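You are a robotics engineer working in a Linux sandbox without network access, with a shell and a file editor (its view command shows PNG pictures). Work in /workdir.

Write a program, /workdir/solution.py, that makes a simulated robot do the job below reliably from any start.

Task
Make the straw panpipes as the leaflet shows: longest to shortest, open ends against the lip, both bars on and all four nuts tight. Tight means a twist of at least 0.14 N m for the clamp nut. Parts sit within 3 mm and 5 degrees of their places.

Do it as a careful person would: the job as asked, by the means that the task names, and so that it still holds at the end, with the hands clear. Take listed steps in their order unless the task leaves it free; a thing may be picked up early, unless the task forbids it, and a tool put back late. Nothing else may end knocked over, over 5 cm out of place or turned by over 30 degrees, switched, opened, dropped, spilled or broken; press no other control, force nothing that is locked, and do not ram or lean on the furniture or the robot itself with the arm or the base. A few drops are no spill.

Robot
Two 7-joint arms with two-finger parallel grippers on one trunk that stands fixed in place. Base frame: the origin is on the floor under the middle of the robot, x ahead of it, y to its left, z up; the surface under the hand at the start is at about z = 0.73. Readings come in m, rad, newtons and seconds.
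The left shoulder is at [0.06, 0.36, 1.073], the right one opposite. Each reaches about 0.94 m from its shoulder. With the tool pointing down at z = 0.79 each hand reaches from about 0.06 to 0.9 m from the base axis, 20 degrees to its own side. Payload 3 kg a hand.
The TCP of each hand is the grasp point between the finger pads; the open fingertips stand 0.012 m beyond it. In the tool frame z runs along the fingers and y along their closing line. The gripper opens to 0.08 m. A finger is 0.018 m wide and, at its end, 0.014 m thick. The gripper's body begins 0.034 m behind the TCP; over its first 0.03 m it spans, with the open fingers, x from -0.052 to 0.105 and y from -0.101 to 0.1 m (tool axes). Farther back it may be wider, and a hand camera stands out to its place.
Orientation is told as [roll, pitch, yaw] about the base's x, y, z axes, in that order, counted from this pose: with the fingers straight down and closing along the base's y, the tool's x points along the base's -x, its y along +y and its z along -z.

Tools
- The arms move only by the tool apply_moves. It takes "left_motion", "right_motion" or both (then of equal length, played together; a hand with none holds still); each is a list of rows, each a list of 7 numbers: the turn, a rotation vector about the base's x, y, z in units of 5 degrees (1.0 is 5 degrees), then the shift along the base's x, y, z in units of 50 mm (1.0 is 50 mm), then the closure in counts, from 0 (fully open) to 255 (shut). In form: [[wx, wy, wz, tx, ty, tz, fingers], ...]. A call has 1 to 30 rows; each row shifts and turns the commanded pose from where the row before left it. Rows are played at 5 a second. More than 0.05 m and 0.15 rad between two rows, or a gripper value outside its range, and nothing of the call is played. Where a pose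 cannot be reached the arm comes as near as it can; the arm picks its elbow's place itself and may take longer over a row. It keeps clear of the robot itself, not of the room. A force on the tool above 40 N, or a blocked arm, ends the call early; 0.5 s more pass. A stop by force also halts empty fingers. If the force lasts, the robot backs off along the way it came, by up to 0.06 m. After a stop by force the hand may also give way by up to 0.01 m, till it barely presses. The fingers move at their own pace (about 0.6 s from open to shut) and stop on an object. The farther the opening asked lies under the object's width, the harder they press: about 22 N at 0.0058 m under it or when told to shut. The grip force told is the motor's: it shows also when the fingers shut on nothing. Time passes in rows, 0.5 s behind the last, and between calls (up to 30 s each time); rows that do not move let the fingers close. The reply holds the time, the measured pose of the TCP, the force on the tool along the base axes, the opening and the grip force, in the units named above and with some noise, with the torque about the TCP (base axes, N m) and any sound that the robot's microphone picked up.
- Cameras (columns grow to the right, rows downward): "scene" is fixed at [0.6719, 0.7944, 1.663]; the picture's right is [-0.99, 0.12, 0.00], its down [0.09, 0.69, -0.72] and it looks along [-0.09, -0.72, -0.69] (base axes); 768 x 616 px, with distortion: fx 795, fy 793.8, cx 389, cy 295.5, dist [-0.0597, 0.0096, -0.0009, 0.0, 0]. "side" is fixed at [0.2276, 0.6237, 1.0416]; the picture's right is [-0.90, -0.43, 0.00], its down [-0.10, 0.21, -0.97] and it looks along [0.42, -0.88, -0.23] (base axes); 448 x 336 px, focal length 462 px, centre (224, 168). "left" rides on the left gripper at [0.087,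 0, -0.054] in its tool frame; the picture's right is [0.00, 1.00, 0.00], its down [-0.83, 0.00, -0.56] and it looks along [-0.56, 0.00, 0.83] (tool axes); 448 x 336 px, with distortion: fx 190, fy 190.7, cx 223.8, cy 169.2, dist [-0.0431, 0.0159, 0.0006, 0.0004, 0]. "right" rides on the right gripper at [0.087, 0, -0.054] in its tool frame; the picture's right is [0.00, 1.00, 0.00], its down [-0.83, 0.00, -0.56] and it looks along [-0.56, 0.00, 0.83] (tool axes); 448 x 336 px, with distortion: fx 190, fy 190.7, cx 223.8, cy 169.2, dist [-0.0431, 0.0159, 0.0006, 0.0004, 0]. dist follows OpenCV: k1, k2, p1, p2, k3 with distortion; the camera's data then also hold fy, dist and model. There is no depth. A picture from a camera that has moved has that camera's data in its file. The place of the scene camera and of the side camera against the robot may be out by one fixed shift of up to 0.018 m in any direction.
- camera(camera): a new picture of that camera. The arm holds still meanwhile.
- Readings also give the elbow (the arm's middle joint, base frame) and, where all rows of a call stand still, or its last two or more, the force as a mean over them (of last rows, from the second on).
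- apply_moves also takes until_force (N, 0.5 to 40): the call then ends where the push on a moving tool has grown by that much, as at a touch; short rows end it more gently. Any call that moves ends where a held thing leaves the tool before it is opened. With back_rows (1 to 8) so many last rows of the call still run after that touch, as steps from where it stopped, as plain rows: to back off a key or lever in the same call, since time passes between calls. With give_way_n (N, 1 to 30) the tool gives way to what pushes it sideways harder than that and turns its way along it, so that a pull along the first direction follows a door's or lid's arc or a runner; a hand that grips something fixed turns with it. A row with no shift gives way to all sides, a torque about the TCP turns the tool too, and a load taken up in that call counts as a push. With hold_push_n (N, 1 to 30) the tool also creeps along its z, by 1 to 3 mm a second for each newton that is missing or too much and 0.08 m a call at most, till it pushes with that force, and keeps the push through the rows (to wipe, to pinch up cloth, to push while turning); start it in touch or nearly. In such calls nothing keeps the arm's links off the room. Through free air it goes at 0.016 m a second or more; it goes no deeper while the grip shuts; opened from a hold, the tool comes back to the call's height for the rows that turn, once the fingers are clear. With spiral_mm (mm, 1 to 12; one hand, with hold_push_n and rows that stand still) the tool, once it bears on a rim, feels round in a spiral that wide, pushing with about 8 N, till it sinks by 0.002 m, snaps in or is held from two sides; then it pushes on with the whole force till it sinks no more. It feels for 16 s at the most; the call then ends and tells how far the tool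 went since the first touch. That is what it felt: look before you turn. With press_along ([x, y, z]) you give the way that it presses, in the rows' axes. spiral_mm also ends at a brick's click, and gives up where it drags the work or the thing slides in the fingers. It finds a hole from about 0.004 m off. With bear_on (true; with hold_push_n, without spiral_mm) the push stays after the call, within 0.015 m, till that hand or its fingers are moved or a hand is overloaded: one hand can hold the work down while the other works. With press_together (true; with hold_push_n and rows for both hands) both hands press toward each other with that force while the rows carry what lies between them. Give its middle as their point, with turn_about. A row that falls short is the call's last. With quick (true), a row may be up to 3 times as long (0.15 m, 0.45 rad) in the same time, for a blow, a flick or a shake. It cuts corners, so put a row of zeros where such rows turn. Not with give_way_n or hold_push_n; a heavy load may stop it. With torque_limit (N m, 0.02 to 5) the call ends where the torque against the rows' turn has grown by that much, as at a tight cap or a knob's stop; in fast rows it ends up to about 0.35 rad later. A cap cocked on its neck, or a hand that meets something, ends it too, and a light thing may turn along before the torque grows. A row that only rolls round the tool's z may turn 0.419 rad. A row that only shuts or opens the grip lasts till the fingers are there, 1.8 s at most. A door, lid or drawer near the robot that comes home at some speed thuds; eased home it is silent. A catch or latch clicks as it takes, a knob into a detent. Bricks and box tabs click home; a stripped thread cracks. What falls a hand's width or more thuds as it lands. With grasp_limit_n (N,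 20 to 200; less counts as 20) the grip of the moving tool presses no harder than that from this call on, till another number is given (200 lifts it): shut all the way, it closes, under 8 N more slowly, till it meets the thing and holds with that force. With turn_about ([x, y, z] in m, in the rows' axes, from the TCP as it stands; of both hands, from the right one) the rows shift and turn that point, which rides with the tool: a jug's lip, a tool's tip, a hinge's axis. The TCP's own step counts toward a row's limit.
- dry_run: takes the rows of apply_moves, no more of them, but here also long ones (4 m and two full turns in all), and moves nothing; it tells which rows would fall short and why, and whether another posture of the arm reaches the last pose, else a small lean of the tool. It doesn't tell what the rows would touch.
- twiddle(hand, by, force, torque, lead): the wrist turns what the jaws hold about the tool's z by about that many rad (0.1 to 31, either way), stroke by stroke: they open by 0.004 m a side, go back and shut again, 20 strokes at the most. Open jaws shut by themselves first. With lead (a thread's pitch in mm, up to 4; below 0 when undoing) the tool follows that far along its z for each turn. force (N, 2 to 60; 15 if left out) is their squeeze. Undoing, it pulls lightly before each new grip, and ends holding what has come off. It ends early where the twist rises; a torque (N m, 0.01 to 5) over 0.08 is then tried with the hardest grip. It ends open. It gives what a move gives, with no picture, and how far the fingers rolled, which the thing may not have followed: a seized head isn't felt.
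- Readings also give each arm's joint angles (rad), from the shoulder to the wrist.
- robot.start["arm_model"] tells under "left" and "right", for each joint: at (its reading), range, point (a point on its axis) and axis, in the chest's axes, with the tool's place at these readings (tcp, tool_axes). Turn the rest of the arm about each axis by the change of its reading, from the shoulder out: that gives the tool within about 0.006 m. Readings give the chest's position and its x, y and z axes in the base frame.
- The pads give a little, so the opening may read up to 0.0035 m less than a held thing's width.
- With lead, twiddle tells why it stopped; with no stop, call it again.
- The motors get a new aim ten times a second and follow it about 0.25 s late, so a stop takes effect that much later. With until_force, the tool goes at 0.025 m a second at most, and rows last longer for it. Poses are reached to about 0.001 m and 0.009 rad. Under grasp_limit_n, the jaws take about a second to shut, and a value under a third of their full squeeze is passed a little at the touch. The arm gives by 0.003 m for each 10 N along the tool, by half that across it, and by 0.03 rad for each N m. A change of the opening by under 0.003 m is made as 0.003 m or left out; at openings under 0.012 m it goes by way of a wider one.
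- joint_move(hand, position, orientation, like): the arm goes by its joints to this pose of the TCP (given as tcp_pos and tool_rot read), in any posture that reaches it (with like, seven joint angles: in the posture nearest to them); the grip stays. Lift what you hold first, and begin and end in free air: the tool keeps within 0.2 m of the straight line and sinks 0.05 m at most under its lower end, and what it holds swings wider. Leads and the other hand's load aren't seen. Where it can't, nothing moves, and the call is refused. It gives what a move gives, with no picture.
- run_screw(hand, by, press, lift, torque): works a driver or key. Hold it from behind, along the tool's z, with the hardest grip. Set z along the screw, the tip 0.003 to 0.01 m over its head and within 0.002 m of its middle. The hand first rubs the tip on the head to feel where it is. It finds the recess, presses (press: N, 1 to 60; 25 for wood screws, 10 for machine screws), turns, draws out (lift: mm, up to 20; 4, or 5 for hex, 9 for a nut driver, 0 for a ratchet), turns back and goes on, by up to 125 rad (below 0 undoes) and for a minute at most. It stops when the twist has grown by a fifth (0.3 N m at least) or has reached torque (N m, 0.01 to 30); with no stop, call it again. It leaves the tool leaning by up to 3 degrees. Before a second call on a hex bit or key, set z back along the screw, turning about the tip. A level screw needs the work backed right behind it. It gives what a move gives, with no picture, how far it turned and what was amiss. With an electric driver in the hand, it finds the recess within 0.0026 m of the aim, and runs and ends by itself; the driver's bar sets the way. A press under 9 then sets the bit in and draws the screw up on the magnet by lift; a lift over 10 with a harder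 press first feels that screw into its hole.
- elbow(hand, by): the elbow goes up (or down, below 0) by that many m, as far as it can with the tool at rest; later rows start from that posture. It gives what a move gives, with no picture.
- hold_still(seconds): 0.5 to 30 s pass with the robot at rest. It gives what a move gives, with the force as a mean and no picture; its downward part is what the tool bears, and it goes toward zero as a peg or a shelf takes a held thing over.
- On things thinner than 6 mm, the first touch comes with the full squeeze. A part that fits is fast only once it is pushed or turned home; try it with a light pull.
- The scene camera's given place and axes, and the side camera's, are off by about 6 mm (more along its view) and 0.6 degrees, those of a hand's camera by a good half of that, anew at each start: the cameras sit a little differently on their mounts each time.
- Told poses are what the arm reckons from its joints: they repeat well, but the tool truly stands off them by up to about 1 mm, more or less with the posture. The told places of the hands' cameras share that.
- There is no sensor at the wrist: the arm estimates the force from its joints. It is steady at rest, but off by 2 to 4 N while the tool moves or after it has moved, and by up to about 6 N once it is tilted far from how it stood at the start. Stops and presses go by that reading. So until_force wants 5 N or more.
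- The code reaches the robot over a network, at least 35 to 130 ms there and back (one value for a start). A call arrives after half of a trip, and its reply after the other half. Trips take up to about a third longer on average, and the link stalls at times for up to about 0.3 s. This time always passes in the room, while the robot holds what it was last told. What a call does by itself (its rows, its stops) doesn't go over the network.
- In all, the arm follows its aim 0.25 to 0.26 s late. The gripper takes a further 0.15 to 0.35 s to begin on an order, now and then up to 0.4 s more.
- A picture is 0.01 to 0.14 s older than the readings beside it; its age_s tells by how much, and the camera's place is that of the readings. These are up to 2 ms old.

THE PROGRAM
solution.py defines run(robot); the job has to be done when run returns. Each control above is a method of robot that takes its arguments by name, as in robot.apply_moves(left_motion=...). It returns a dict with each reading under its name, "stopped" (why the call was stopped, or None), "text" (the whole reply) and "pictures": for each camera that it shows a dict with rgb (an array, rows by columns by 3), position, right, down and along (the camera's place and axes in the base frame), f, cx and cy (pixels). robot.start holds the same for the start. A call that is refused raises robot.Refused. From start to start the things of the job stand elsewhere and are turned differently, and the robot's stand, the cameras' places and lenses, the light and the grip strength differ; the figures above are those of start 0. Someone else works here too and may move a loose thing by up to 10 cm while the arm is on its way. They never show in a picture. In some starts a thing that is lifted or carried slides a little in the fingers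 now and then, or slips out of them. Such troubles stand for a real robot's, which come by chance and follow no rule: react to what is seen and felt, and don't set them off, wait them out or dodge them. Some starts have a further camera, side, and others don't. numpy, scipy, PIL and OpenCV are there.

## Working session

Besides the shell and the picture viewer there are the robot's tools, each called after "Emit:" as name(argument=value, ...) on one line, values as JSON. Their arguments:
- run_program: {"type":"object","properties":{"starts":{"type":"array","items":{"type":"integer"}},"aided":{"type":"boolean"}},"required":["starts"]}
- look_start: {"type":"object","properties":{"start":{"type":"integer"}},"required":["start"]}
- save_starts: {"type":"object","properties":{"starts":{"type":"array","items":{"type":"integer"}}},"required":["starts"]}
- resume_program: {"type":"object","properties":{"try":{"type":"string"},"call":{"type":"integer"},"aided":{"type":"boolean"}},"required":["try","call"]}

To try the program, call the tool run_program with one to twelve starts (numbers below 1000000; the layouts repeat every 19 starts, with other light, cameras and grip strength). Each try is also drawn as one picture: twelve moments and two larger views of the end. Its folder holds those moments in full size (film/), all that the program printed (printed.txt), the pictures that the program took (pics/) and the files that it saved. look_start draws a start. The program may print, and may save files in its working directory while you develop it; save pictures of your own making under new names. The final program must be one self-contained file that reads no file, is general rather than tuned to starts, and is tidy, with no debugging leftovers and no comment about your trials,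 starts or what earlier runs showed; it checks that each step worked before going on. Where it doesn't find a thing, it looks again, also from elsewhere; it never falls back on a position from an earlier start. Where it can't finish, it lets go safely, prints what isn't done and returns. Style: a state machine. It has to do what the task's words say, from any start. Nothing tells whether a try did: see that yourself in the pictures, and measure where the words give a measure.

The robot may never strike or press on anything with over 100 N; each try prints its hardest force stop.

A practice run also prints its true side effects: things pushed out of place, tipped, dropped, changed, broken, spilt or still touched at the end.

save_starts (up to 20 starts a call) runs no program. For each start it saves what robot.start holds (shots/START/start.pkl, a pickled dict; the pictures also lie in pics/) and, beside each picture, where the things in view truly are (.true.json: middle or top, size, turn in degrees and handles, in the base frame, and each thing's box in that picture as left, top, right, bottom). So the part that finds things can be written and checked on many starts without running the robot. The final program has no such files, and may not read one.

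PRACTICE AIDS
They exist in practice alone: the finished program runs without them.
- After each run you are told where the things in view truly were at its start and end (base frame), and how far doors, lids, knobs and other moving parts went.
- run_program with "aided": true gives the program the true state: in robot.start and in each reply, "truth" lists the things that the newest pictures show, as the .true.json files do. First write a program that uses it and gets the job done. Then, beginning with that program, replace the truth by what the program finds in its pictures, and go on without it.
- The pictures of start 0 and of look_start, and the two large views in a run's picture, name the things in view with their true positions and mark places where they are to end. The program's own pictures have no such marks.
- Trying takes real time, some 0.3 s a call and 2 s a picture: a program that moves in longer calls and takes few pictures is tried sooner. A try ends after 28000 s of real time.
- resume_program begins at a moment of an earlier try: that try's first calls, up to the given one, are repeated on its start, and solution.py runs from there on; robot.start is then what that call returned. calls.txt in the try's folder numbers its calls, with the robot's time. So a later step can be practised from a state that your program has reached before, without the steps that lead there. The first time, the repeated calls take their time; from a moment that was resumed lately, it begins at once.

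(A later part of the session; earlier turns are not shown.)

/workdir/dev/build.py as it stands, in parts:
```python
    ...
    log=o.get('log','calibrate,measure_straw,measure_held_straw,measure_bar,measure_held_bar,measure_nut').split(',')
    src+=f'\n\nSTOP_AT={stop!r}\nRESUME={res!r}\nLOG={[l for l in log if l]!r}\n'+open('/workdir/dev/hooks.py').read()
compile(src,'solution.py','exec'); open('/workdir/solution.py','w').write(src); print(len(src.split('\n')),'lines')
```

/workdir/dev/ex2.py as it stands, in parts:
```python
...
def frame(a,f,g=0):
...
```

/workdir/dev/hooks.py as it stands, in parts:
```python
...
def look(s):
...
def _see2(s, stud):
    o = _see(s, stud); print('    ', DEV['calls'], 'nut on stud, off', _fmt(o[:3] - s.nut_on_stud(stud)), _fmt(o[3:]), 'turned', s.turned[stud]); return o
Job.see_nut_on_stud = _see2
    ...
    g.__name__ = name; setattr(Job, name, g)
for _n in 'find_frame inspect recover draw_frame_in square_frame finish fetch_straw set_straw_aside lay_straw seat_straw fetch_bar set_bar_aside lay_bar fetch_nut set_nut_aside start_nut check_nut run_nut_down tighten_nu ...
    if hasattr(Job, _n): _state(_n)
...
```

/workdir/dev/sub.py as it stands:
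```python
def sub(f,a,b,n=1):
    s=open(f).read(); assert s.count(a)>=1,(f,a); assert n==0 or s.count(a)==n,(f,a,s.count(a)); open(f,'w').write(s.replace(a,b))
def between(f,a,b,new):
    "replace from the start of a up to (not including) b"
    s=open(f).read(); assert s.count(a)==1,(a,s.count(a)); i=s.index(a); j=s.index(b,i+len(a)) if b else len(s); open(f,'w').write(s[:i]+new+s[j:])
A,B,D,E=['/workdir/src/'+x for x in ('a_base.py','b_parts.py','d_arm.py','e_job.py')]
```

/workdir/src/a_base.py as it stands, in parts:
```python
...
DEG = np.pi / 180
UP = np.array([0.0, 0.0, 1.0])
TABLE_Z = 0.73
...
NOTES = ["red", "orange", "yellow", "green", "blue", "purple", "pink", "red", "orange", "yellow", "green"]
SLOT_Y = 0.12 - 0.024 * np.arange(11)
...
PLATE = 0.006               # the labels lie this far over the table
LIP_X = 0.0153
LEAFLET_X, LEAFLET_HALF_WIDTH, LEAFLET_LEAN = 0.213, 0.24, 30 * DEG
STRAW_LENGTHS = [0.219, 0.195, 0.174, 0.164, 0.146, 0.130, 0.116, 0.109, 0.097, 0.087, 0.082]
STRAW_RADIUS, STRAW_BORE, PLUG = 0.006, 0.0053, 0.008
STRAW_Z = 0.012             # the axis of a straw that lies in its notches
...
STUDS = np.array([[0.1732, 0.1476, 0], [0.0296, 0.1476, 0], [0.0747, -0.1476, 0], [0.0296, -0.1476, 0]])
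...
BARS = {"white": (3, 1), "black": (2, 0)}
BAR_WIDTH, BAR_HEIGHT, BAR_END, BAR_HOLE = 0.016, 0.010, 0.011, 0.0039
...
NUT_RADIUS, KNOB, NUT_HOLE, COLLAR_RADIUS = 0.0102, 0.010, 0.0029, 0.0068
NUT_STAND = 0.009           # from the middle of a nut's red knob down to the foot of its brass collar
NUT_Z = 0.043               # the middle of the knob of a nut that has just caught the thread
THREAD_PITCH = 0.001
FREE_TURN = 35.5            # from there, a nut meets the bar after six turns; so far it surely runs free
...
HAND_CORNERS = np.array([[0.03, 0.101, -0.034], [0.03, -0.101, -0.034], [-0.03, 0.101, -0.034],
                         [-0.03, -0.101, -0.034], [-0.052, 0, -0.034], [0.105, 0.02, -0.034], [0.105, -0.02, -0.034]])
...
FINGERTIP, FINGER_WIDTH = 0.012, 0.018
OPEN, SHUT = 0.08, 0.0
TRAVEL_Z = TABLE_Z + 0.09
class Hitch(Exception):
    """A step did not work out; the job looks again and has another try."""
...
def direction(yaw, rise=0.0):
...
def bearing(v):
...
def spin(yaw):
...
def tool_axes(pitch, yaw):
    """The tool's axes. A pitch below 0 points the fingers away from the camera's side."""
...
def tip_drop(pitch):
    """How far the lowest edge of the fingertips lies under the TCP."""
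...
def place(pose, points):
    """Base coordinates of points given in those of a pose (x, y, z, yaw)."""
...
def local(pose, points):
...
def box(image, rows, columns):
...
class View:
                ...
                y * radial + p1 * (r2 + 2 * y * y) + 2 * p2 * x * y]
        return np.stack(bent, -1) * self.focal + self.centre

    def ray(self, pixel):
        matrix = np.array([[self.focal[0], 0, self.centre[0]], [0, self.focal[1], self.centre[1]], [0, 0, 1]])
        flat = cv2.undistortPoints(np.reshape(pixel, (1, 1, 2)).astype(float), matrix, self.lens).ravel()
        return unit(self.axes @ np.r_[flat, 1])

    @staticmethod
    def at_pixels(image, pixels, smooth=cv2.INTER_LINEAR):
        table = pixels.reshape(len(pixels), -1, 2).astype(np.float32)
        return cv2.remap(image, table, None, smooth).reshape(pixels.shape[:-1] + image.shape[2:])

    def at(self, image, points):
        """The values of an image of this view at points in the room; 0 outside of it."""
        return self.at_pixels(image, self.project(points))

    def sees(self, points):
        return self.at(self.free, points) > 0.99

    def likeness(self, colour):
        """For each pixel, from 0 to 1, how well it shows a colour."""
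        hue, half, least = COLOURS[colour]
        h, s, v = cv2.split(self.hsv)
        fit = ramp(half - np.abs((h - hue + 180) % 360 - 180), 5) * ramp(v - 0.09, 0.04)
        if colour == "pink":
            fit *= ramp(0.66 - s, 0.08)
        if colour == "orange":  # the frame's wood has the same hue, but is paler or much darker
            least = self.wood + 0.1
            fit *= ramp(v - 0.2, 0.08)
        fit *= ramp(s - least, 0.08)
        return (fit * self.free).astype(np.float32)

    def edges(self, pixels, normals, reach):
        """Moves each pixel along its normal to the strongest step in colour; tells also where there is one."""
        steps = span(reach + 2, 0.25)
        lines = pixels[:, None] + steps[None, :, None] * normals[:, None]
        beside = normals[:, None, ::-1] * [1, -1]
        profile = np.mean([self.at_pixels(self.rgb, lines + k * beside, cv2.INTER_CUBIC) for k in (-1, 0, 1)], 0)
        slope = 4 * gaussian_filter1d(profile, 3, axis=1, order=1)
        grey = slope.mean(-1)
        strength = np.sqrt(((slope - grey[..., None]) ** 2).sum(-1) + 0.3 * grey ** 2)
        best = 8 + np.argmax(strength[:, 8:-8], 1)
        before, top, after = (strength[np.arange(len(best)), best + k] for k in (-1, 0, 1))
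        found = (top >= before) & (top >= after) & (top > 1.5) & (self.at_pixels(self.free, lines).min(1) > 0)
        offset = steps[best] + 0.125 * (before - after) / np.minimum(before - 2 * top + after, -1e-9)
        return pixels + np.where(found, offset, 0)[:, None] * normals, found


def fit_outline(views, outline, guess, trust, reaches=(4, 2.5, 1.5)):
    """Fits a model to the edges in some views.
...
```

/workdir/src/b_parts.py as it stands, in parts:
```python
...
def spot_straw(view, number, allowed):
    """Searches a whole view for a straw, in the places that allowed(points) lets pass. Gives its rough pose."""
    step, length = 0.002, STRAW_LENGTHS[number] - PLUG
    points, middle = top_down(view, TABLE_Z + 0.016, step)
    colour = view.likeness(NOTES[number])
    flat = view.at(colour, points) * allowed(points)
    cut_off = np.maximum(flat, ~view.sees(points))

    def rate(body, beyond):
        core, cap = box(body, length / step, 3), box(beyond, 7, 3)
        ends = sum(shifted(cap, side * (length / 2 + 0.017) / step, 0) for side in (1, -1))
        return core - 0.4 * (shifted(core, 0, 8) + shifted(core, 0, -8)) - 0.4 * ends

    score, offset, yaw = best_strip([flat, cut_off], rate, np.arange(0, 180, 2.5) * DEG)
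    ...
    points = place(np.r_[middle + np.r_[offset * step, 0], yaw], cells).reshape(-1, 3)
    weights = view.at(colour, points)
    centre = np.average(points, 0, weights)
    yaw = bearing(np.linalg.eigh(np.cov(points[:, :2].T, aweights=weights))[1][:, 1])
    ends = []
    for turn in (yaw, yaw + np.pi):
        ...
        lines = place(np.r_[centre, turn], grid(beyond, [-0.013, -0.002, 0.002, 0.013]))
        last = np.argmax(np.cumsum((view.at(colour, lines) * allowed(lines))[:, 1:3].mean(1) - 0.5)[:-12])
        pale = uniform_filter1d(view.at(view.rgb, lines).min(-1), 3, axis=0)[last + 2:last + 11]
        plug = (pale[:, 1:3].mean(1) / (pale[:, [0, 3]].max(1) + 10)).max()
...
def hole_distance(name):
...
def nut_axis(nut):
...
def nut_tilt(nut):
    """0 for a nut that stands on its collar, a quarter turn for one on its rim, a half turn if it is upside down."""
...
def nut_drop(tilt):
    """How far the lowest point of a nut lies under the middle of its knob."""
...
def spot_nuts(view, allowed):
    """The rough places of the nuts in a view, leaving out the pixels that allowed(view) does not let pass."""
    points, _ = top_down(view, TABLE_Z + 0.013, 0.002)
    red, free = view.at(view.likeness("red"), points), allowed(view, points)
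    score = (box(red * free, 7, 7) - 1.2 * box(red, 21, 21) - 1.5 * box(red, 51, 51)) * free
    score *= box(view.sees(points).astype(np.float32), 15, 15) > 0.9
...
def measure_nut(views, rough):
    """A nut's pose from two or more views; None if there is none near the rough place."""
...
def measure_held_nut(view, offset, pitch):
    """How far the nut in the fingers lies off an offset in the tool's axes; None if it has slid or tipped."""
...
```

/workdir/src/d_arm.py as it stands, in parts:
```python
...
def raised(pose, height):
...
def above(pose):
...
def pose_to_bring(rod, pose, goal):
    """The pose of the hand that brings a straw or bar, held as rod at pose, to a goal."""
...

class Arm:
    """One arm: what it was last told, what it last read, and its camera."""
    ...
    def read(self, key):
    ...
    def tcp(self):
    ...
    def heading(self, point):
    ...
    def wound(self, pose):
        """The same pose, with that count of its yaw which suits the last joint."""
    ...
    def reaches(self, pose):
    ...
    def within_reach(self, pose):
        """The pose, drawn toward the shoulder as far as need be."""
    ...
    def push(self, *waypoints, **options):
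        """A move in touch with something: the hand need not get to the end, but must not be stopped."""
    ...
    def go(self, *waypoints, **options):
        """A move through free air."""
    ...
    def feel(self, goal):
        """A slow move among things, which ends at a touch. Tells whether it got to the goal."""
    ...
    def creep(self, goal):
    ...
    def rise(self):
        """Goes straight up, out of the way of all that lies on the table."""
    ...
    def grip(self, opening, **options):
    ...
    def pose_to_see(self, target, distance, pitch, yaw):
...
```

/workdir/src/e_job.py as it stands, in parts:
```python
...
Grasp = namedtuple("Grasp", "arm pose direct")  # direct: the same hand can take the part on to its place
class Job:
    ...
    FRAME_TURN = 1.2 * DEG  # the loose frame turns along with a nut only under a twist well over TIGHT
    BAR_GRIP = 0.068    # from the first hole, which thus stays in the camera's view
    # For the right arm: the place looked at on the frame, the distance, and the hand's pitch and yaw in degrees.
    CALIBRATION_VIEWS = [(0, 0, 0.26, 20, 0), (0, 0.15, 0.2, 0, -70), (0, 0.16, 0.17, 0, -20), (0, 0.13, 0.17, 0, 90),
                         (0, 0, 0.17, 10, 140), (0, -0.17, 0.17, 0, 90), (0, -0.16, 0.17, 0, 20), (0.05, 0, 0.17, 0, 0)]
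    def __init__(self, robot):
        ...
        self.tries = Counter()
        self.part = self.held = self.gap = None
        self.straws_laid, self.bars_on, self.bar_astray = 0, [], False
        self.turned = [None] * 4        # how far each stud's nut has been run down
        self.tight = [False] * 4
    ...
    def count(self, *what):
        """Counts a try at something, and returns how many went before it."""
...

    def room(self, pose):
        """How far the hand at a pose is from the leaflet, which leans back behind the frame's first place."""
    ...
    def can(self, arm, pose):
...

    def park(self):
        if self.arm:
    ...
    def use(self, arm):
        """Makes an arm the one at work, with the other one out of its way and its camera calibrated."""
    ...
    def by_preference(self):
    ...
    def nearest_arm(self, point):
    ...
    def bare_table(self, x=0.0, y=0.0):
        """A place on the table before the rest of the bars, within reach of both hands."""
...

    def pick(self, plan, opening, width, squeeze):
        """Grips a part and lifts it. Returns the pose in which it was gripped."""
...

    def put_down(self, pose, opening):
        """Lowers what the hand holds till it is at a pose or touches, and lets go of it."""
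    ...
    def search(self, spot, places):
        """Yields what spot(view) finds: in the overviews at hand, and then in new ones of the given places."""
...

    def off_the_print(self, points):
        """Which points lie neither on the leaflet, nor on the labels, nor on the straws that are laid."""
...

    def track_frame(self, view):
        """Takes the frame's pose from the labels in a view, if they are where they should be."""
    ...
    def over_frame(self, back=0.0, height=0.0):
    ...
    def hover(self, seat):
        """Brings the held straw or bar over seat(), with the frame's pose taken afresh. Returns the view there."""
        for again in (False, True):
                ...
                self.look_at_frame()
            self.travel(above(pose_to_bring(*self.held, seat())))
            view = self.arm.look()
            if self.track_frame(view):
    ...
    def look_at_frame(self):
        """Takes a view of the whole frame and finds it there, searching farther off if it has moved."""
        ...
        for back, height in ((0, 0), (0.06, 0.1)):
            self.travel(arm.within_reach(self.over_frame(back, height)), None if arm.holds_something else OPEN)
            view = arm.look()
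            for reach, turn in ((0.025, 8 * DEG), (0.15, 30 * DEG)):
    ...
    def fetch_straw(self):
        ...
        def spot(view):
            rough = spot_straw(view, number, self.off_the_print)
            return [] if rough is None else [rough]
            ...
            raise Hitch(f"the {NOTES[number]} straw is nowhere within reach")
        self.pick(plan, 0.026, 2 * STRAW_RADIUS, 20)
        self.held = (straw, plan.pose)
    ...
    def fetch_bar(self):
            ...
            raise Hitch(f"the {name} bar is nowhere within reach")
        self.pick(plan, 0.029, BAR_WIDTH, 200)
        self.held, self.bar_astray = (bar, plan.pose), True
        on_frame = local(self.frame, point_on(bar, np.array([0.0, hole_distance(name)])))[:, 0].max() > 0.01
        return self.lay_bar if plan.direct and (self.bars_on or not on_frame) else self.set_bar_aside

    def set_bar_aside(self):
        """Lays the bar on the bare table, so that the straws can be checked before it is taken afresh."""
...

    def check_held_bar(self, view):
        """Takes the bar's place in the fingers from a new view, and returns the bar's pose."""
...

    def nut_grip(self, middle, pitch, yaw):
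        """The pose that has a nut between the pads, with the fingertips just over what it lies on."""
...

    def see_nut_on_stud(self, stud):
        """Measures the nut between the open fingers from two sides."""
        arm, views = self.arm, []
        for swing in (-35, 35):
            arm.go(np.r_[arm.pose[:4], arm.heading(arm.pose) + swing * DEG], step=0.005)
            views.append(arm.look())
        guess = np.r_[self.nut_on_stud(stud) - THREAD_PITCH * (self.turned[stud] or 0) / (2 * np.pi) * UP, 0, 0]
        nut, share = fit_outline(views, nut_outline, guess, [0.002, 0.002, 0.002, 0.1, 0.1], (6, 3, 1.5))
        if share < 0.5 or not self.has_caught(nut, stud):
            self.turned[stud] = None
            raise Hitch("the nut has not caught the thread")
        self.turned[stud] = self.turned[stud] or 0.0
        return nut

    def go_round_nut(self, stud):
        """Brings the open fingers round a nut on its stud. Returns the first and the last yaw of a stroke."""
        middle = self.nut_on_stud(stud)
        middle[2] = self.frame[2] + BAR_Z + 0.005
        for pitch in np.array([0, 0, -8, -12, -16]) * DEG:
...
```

```bash
cd /workdir; cat > /tmp/e.py <<'E'
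exec(open('/workdir/dev/sub.py').read())
# --- masks
sub(B,"""    \"\"\"Searches a whole view for a straw, in the places that allowed(points) lets pass. Gives its rough pose.\"\"\"""",
      """    \"\"\"Searches a whole view for a straw, where allowed(view, points, colour) lets it. Gives its rough pose.\"\"\"""")
sub(B,"flat = view.at(colour, points) * allowed(points)","flat = view.at(colour, points) * allowed(view, points, NOTES[number])")
sub(B,"""        last = np.argmax(np.cumsum((view.at(colour, lines) * allowed(lines))[:, 1:3].mean(1) - 0.5)[:-12])
""","""        body = view.at(colour, lines) * allowed(view, lines, NOTES[number])
        last = np.argmax(np.cumsum(body[:, 1:3].mean(1) - 0.5)[:-12])
""")
sub(B,"""The rough places of the nuts in a view, leaving out the pixels that allowed(view) does not let pass.""","""The rough places of the nuts in a view, where allowed(view, points, colour) lets them be.""")
sub(B,"""allowed(view, points)
    score = (box(red * free""","""allowed(view, points, "red")
    score = (box(red * free""")
between(E,"    def off_the_print(self, points):","    def track_frame(",'''    def may_be_loose(self, view, points, colour):
        """At which points a colour in a view is neither the leaflet's, nor a label's, nor that of a fitted part."""
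        def seen_at(height):
            rays = points - view.eye
            return local(self.frame, view.eye + rays * (self.frame[2] + height - view.eye[2]) / rays[..., 2:])

        x, y, _ = np.moveaxis(local(self.first_place, points), -1, 0)
        taken = (x > LEAFLET_X) & (np.abs(y) < LEAFLET_HALF_WIDTH + 0.2 * x - 0.04)
        taken |= (np.abs(seen_at(0)[..., :2]) < [0.014, 0.135]).all(-1)
        for number, length in enumerate(STRAW_LENGTHS[:self.straws_laid]):
            off = seen_at(STRAW_Z)[..., :2] - [LIP_X + length / 2, SLOT_Y[number]]
            taken |= (np.abs(off) < [length / 2 + 0.01, 0.012]).all(-1) & (NOTES[number] == colour)
        for stud, turned in zip(STUDS, self.turned):
            taken |= (np.linalg.norm((seen_at(NUT_Z - 0.005) - stud)[..., :2], axis=-1) < 0.022) & (turned is not None)
        return ~taken

''')
sub(E,"self.off_the_print)","self.may_be_loose)",2)
# --- travel
between(E,"    def room(self, pose):","    def park(self):",'''    def can(self, arm, pose, overhang=0.0):
        """Whether an arm reaches a pose with its hand, and the end of a rod in it, clear of the leaflet."""
        if self.first_place is None:
            return arm.reaches(pose)
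        points = np.vstack([HAND_CORNERS @ tool_axes(*pose[3:]).T, overhang * direction(pose[4])])
        x, y, z = local(self.first_place, pose[:3] + points).T
        room = np.maximum(LEAFLET_X + (z + PLATE) * np.tan(LEAFLET_LEAN) - x, np.abs(y) - LEAFLET_HALF_WIDTH)
        return arm.reaches(pose) and room.min() > 0.008

    def travel(self, goal, opening=None):
        """Up, across and down to a pose; the way across is drawn in toward the robot till it is clear."""
        arm, goal = self.arm, self.arm.wound(goal)
        arm.rise()
        overhang = self.overhang if arm.holds_something else 0.0
        arm.opening = arm.opening if opening is None else opening
        ends = np.array([arm.pose, above(goal)])
        inward = np.c_[[0.45, 0.15 * arm.side] - ends[:, :2], np.zeros((2, 3))]
        ways = [ends + share * inward for share in (0, 0.1, 0.2, 0.4, 0.6, 0.8, 1)]
        clear = (way for way in ways if all(self.can(arm, pose, overhang) for pose in np.linspace(*way, 20)[1:-1]))
        arm.go(*next(clear, ways[-1]), ends[1])
        if goal[2] < TRAVEL_Z:
            arm.creep(goal)

''')
between(E,"    def pick(self, plan, opening, width, squeeze):","    def put_down(",'''    def pick(self, plan, opening, widths, squeeze, overhang=0.0):
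        """Grips a part that has one of some widths, and lifts it. Returns the pose in which it was gripped."""
        self.use(plan.arm)
        arm, pose = plan.arm, plan.pose
        self.travel(raised(pose, 0.015), opening)
        if not arm.feel(pose) and arm.tcp[2] > pose[2] + 0.004:
            raise Hitch("something is in the way of the fingers")
        gripped = arm.now
        arm.grip(SHUT, grasp_limit_n=squeeze)
        found = arm.read("grip_width")
        if not any(width - 0.0035 < found < width + 0.0015 for width in widths):
            arm.grip(opening)
            raise Hitch(f"the fingers closed to {1000 * found:.0f} mm")
        self.overhang = overhang
        arm.rise()
        return gripped

''')
sub(E,"""        self.part = self.held = self.gap = None
""","""        self.part = self.held = self.gap = None
        self.overhang = 0.0             # how far the far end of a held straw or bar stands out from the fingers
""")
sub(E,"self.pick(plan, 0.026, 2 * STRAW_RADIUS, 20)","self.pick(plan, 0.026, [2 * STRAW_RADIUS], 20, STRAW_LENGTHS[number] - grip)")
sub(E,"self.pick(plan, 0.029, BAR_WIDTH, 200)","self.pick(plan, 0.029, [BAR_WIDTH, BAR_HEIGHT], 200, hole_distance(name) + BAR_END - self.BAR_GRIP)")
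sub(E,"""            self.travel(above(pose_to_bring(*self.held, seat())))
""","""            self.travel(above(pose_to_bring(*self.held, seat())) + np.r_[0.012 * direction(self.frame[3]), 0, 0])
""")
sub(E,"""Brings the held straw or bar over seat(), with the frame's pose taken afresh. Returns the view there.""",
"""Brings the held straw or bar near seat(), clear of the labels, and finds them afresh. Returns the view.""")
sub(E,"""            self.travel(arm.within_reach(self.over_frame(back, height)), None if arm.holds_something else OPEN)
""","""            pose = self.over_frame(back, height)
            if arm.holds_something and self.part in BARS:
                pose[4] += 90 * DEG
            self.travel(arm.within_reach(pose), None if arm.holds_something else OPEN)
""")
# --- bars
sub(E,"""        return self.lay_bar if plan.direct and (self.bars_on or not on_frame) else self.set_bar_aside
""","""        if self.arm.read("grip_width") < BAR_WIDTH - 0.0035:
            return self.roll_bar_over
        return self.lay_bar if plan.direct and (self.bars_on or not on_frame) else self.set_bar_aside
""")
between(E,"    def set_bar_aside(self):","    def check_held_bar(",'''    def put_bar_on_table(self, height):
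        """Lays the held bar on the bare table, and returns the pose of the hand that lets go of it."""
        yaw = self.home[3] + 90 * DEG
        goal = np.r_[self.bare_table() - 0.2 * direction(yaw) + (height + 0.001) * UP, yaw, 0.0]
        pose = pose_to_bring(*self.held, goal)
        pose[3] = np.clip(pose[3], -15 * DEG, 25 * DEG)
        pose[2] = max(pose[2], TABLE_Z + 0.002 + tip_drop(pose[3]))
        self.put_down(pose, 0.026)
        self.bar_astray = False
        return self.arm.wound(pose)

    def set_bar_aside(self):
        """Lays the bar on the bare table, so that the straws can be checked before it is taken afresh."""
        self.put_bar_on_table(BAR_HEIGHT)
        return self.inspect

    def roll_bar_over(self):
        """Stands a bar that is on its side on the bare table, and strokes across its top till it falls flat."""
        top = self.put_bar_on_table(BAR_WIDTH)
        top[2:4] = TABLE_Z + BAR_WIDTH + FINGERTIP, 0.0
        self.arm.creep(raised(top, 0.008))
        self.arm.grip(SHUT)
        pressed = raised(top, -0.002)
        self.arm.push(pressed, pressed + np.r_[0.025 * direction(self.home[3]), 0, 0], step=0.002)
        return self.inspect

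''')
# --- nuts
between(E,"    def nut_grip(self, middle, pitch, yaw):","    def see_nut_on_stud(",'''    @staticmethod
    def nut_grip(nut, pitch, yaw):
        """The pose that has a nut between the pads, with the fingertips just over what it lies on."""
        tilt = nut_tilt(nut)
        under = min(0.005 if 5 * DEG < tilt < 55 * DEG else 0.007, nut_drop(tilt) - 0.002, nut[2] - TABLE_Z - 0.002)
        return np.r_[nut[:3] - (tip_drop(pitch) - under) / np.cos(pitch) * tool_axes(pitch, yaw)[:, 2], pitch, yaw]

    def nut_on_stud(self, stud):
        """The pose of a nut that has just caught a stud's thread."""
        return np.r_[place(self.frame, STUDS[stud] + NUT_Z * UP), 0, 0]

    def grip_over_stud(self, arm, stud, pitch):
        """The pose, from the side of the arm's shoulder, in which a hand can set a nut on a stud; or None."""
        nut = self.nut_on_stud(stud)
        poses = [self.nut_grip(nut, pitch, arm.heading(nut) + swing * DEG) for swing in (0, 15, -15, 30, -30)]
        return next((pose for pose in poses if self.can(arm, pose)), None)

    def grips_of_nut(self, nut, yaws, pitches):
        """Yields each arm and pose, the likeliest first, that can take a nut."""
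        for yaw in yaws:
            for pitch in np.array(pitches) * DEG:
                for arm in self.by_preference():
                    pose = arm.wound(self.nut_grip(nut, pitch, yaw))
                    if self.can(arm, pose):
                        yield arm, pose

    def plan_nut(self, nut, stud, attempt):
        """The hand and pose to take a nut with; None if it is out of reach."""
        tilt = nut_tilt(nut)
        if tilt < 30 * DEG:  # the fingers close along the racks' rails, unless that has failed before
            first = (0, 45, -45, 90)[attempt % 4]
            yaws = self.first_place[3] + np.array(sorted(range(-60, 61, 15), key=lambda yaw: abs(yaw - first))) * DEG
            plans = [Grasp(arm, pose, tilt < 5 * DEG and self.grip_over_stud(arm, stud, pose[3]) is not None)
                     for arm, pose in self.grips_of_nut(nut, yaws, (0, -5, -10, -15))]
            if plans:
                return max(plans, key=lambda plan: plan.direct)

        def slant_left(plan):
            upright = upright_pitch(nut, plan.pose)
            return max(abs(upright - np.clip(upright, *self.TIPPING)), 25 * DEG)

        yaws = np.arange(4) * np.pi / 2 + (bearing(nut_axis(nut)) if np.sin(tilt) > 0.4 else self.home[3] + attempt)
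        plans = [Grasp(arm, pose, False)
                 for arm, pose in self.grips_of_nut(nut, yaws, (0, -10, 10, -20, 20, 25, 30, 35, 40))]
        return min(plans, key=slant_left, default=None)

    def fetch_nut(self):
        stud = self.part
        attempt, side = self.count("nut", stud), np.sign(STUDS[stud, 1])

        def spot(view):
            points = [point for point in spot_nuts(view, self.may_be_loose)
                      if abs(local(self.first_place, point)[1]) < 0.52]
            return sorted(points, key=lambda point: point[0])

        candidates, self.put_aside, self.overviews = self.put_aside, [], []
        for rough in chain(candidates, self.search(spot, [(0.14, 0.29 * side), (0.14, -0.29 * side)])):
            views = self.close_views(rough)
            nut = measure_nut(views, rough)
            if nut is None or not self.may_be_loose(views[0], nut[:3], "red"):
                continue
            for other in range(4):
                if self.has_caught(nut, other):
                    self.turned[other] = self.turned_at_most(nut, other)
                    return self.inspect
            plan = self.plan_nut(nut, stud, attempt)
            if plan:
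                break
        else:
            raise Hitch("no loose nut is within reach")
        gripped = self.pick(plan, 0.034, [2 * NUT_RADIUS + 0.001, NUT_STAND + KNOB / 2, KNOB], 200)
        self.held = ((nut[:3] - gripped[:3]) @ tool_axes(*plan.pose[3:]) * [1, 0, 1], upright_pitch(nut, plan.pose))
        return self.start_nut if plan.direct and self.arm.read("grip_width") > 0.018 else self.set_nut_aside

    def close_views(self, point):
        """Two views of a place, from as near as the hand gets."""
        views = []
        self.use(next((arm for arm in self.by_preference() if np.linalg.norm((point - arm.shoulder)[:2]) < 0.8),
                      self.nearest_arm(point)))
        arm = self.arm
        for swing in (35, -35):
            poses = [arm.pose_to_see(point, distance, pitch * DEG, arm.heading(point) + swing * DEG)
                     for distance, pitch in ((0.14, 0), (0.17, -10), (0.21, -10), (0.26, -10))]
            self.travel(next((pose for pose in poses if self.can(arm, pose)), arm.within_reach(poses[-1])), OPEN)
            views.append(arm.look())
        return views

    def has_caught(self, nut, stud):
        off = nut - self.nut_on_stud(stud)
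        return np.linalg.norm(off[:2]) < 0.005 and -0.011 < off[2] < 0.002

    def turned_at_most(self, nut, stud):
        """How far a nut on a stud may have been run down, to judge by its height."""
        return np.clip((self.nut_on_stud(stud)[2] - nut[2] + 0.0005) / THREAD_PITCH * 2 * np.pi, 0, FREE_TURN)

    def set_nut_aside(self):
        """Sets the nut on the bare table, tipped toward upright as far as the table lets the hand lean."""
        offset, upright = self.held
        spot = self.bare_table(-0.01, 0.05 * (self.count("nut aside", self.part) % 3 - 1))
        pitch, yaw = np.clip(upright, *self.TIPPING), self.home[3] - self.arm.side * 90 * DEG
        axes = tool_axes(pitch, yaw)
        pose = np.r_[spot + (nut_drop(pitch - upright) + 0.0015) * UP - axes @ offset, pitch, yaw]
        lowest = min((HAND_CORNERS @ axes.T)[:, 2].min() - 0.003, -tip_drop(pitch) - 0.0015)
        pose[2] = max(pose[2], TABLE_Z - lowest)
        self.put_down(pose, 0.034)
        self.put_aside = [spot + NUT_STAND * UP]
        return self.fetch_nut

    def start_nut(self):
        """Sets the nut over its stud, feeling round for the hole if it stays on top."""
        arm, stud, offset = self.arm, self.part, self.held[0]
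        pitch = arm.pose[3]
        view = self.look_at_frame()
        if not arm.holds_something:
            raise Hitch("the nut is not in the fingers")
        shift, pose = measure_held_nut(view, offset, pitch), self.grip_over_stud(arm, stud, pitch)
        if pose is None or shift is None:
            return self.set_nut_aside
        pose[:3] = self.nut_on_stud(stud)[:3] - tool_axes(*pose[3:]) @ (offset + shift) - 0.0007 * UP
        self.travel(raised(pose, 0.009))
        for hop in ((0, 0), (1, 0), (-1, 0), (0, 1), (0, -1), (1, 1), (-1, 1), (1, -1), (-1, -1), (2, 0), (-2, 0)):
            down = arm.wound(pose) + np.r_[spin(pose[4]) @ [*hop, 0] * 0.0016, 0, 0]
            arm.go(raised(arm.pose, max(down[2] + 0.009 - arm.pose[2], 0)), raised(down, 0.009), step=0.005)
            arm.push(down, step=0.002)
            if arm.tcp[2] < down[2] + 0.0025:
                self.held, self.turned[stud] = None, 0.0
                arm.grip(0.03)
                return self.run_nut_down
        return self.set_nut_aside

    def lose_track_of_nut(self, stud, why):
        """Has the next search for a nut begin at its stud."""
        self.turned[stud], self.put_aside = None, [self.nut_on_stud(stud)[:3]]
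        raise Hitch(why)

''')
between(E,"    def see_nut_on_stud(","    def go_round_nut(",'''    def see_nut_on_stud(self, stud):
        """Measures the nut between the open fingers from two sides."""
        arm, views = self.arm, []
        for swing in (-35, 35):
            arm.go(np.r_[arm.pose[:4], arm.heading(arm.pose) + swing * DEG], step=0.005)
            views.append(arm.look())
        guess = raised(self.nut_on_stud(stud), -THREAD_PITCH * self.turned[stud] / (2 * np.pi))
        nut, share = fit_outline(views, nut_outline, guess, [0.002, 0.002, 0.002, 0.1, 0.1], (6, 3, 1.5))
        if share < 0.5 or nut_tilt(nut) > 6 * DEG or not self.has_caught(nut, stud):
            self.lose_track_of_nut(stud, "the nut has not caught the thread")
        return nut

''')
sub(E,"        middle = self.nut_on_stud(stud)\n","        middle = self.nut_on_stud(stud)[:3]\n")
sub(E,"""            self.turned[stud] = None
            raise Hitch("the nut has not gone down its stud")""","""            self.lose_track_of_nut(stud, "the nut has not gone down its stud")""")
sub(E,"""    BAR_GRIP = 0.068    # from the first hole, which thus stays in the camera's view
""","""    BAR_GRIP = 0.068    # from the first hole, which thus stays in the camera's view
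    TIPPING = (-20 * DEG, 48 * DEG)  # the pitches between which the hand's body stays off the table
""")
sub(D,"""class Arm:""",'''def upright_pitch(nut, pose):
    """The pitch at which a nut that is gripped in a pose comes nearest to standing on its collar."""
    axis = nut_axis(nut)
    if abs(axis @ direction(pose[4] + np.pi / 2)) > 0.6:  # gripped by its faces, it cannot be tipped
        return pose[3] + np.pi
    return pose[3] - np.arctan2(axis @ direction(pose[4]), axis[2])


class Arm:''')
sub('/workdir/dev/hooks.py',"o[:3] - s.nut_on_stud(stud))","o[:3] - s.nut_on_stud(stud)[:3])")
sub('/workdir/dev/hooks.py',"set_bar_aside lay_bar","set_bar_aside roll_bar_over lay_bar")
E
python3 /tmp/e.py; grep -n "self.room\|upright_grip\|free_for_nuts\|close_look_at_nut\|off_the_print" src/*.py
```

```text
(no output)
```

```bash
cd /workdir; ls; wc -l src/*.py; cat dev/build.py
```

```text
dev
pics
runs
shots
solution.py
src
start0
  419 src/a_base.py
  336 src/b_parts.py
  188 src/d_arm.py
  759 src/e_job.py
 1702 total
"""build.py final | build.py [stop=state[:part]] [resume=RUN:CALL] [log=a,b]"""
import sys,glob
src=''.join(open(f).read() for f in sorted(glob.glob('/workdir/src/*.py')))
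if sys.argv[1:]!=['final']:
    o=dict(a.split('=') for a in sys.argv[1:]); stop={}
    for s in filter(None,o.get('stop','').split(',')):
        n,_,p=s.partition(':'); stop[n]=None if not p else (int(p) if p.isdigit() else p)
    res=None
    if 'resume' in o:
        r,c=o['resume'].split(':'); res=(glob.glob(f'/workdir/runs/{r}*')[0]+'/snaps.pkl',int(c))
    log=o.get('log','calibrate,measure_straw,measure_held_straw,measure_bar,measure_held_bar,measure_nut').split(',')
    src+=f'\n\nSTOP_AT={stop!r}\nRESUME={res!r}\nLOG={[l for l in log if l]!r}\n'+open('/workdir/dev/hooks.py').read()
compile(src,'solution.py','exec'); open('/workdir/solution.py','w').write(src); print(len(src.split('\n')),'lines')
```

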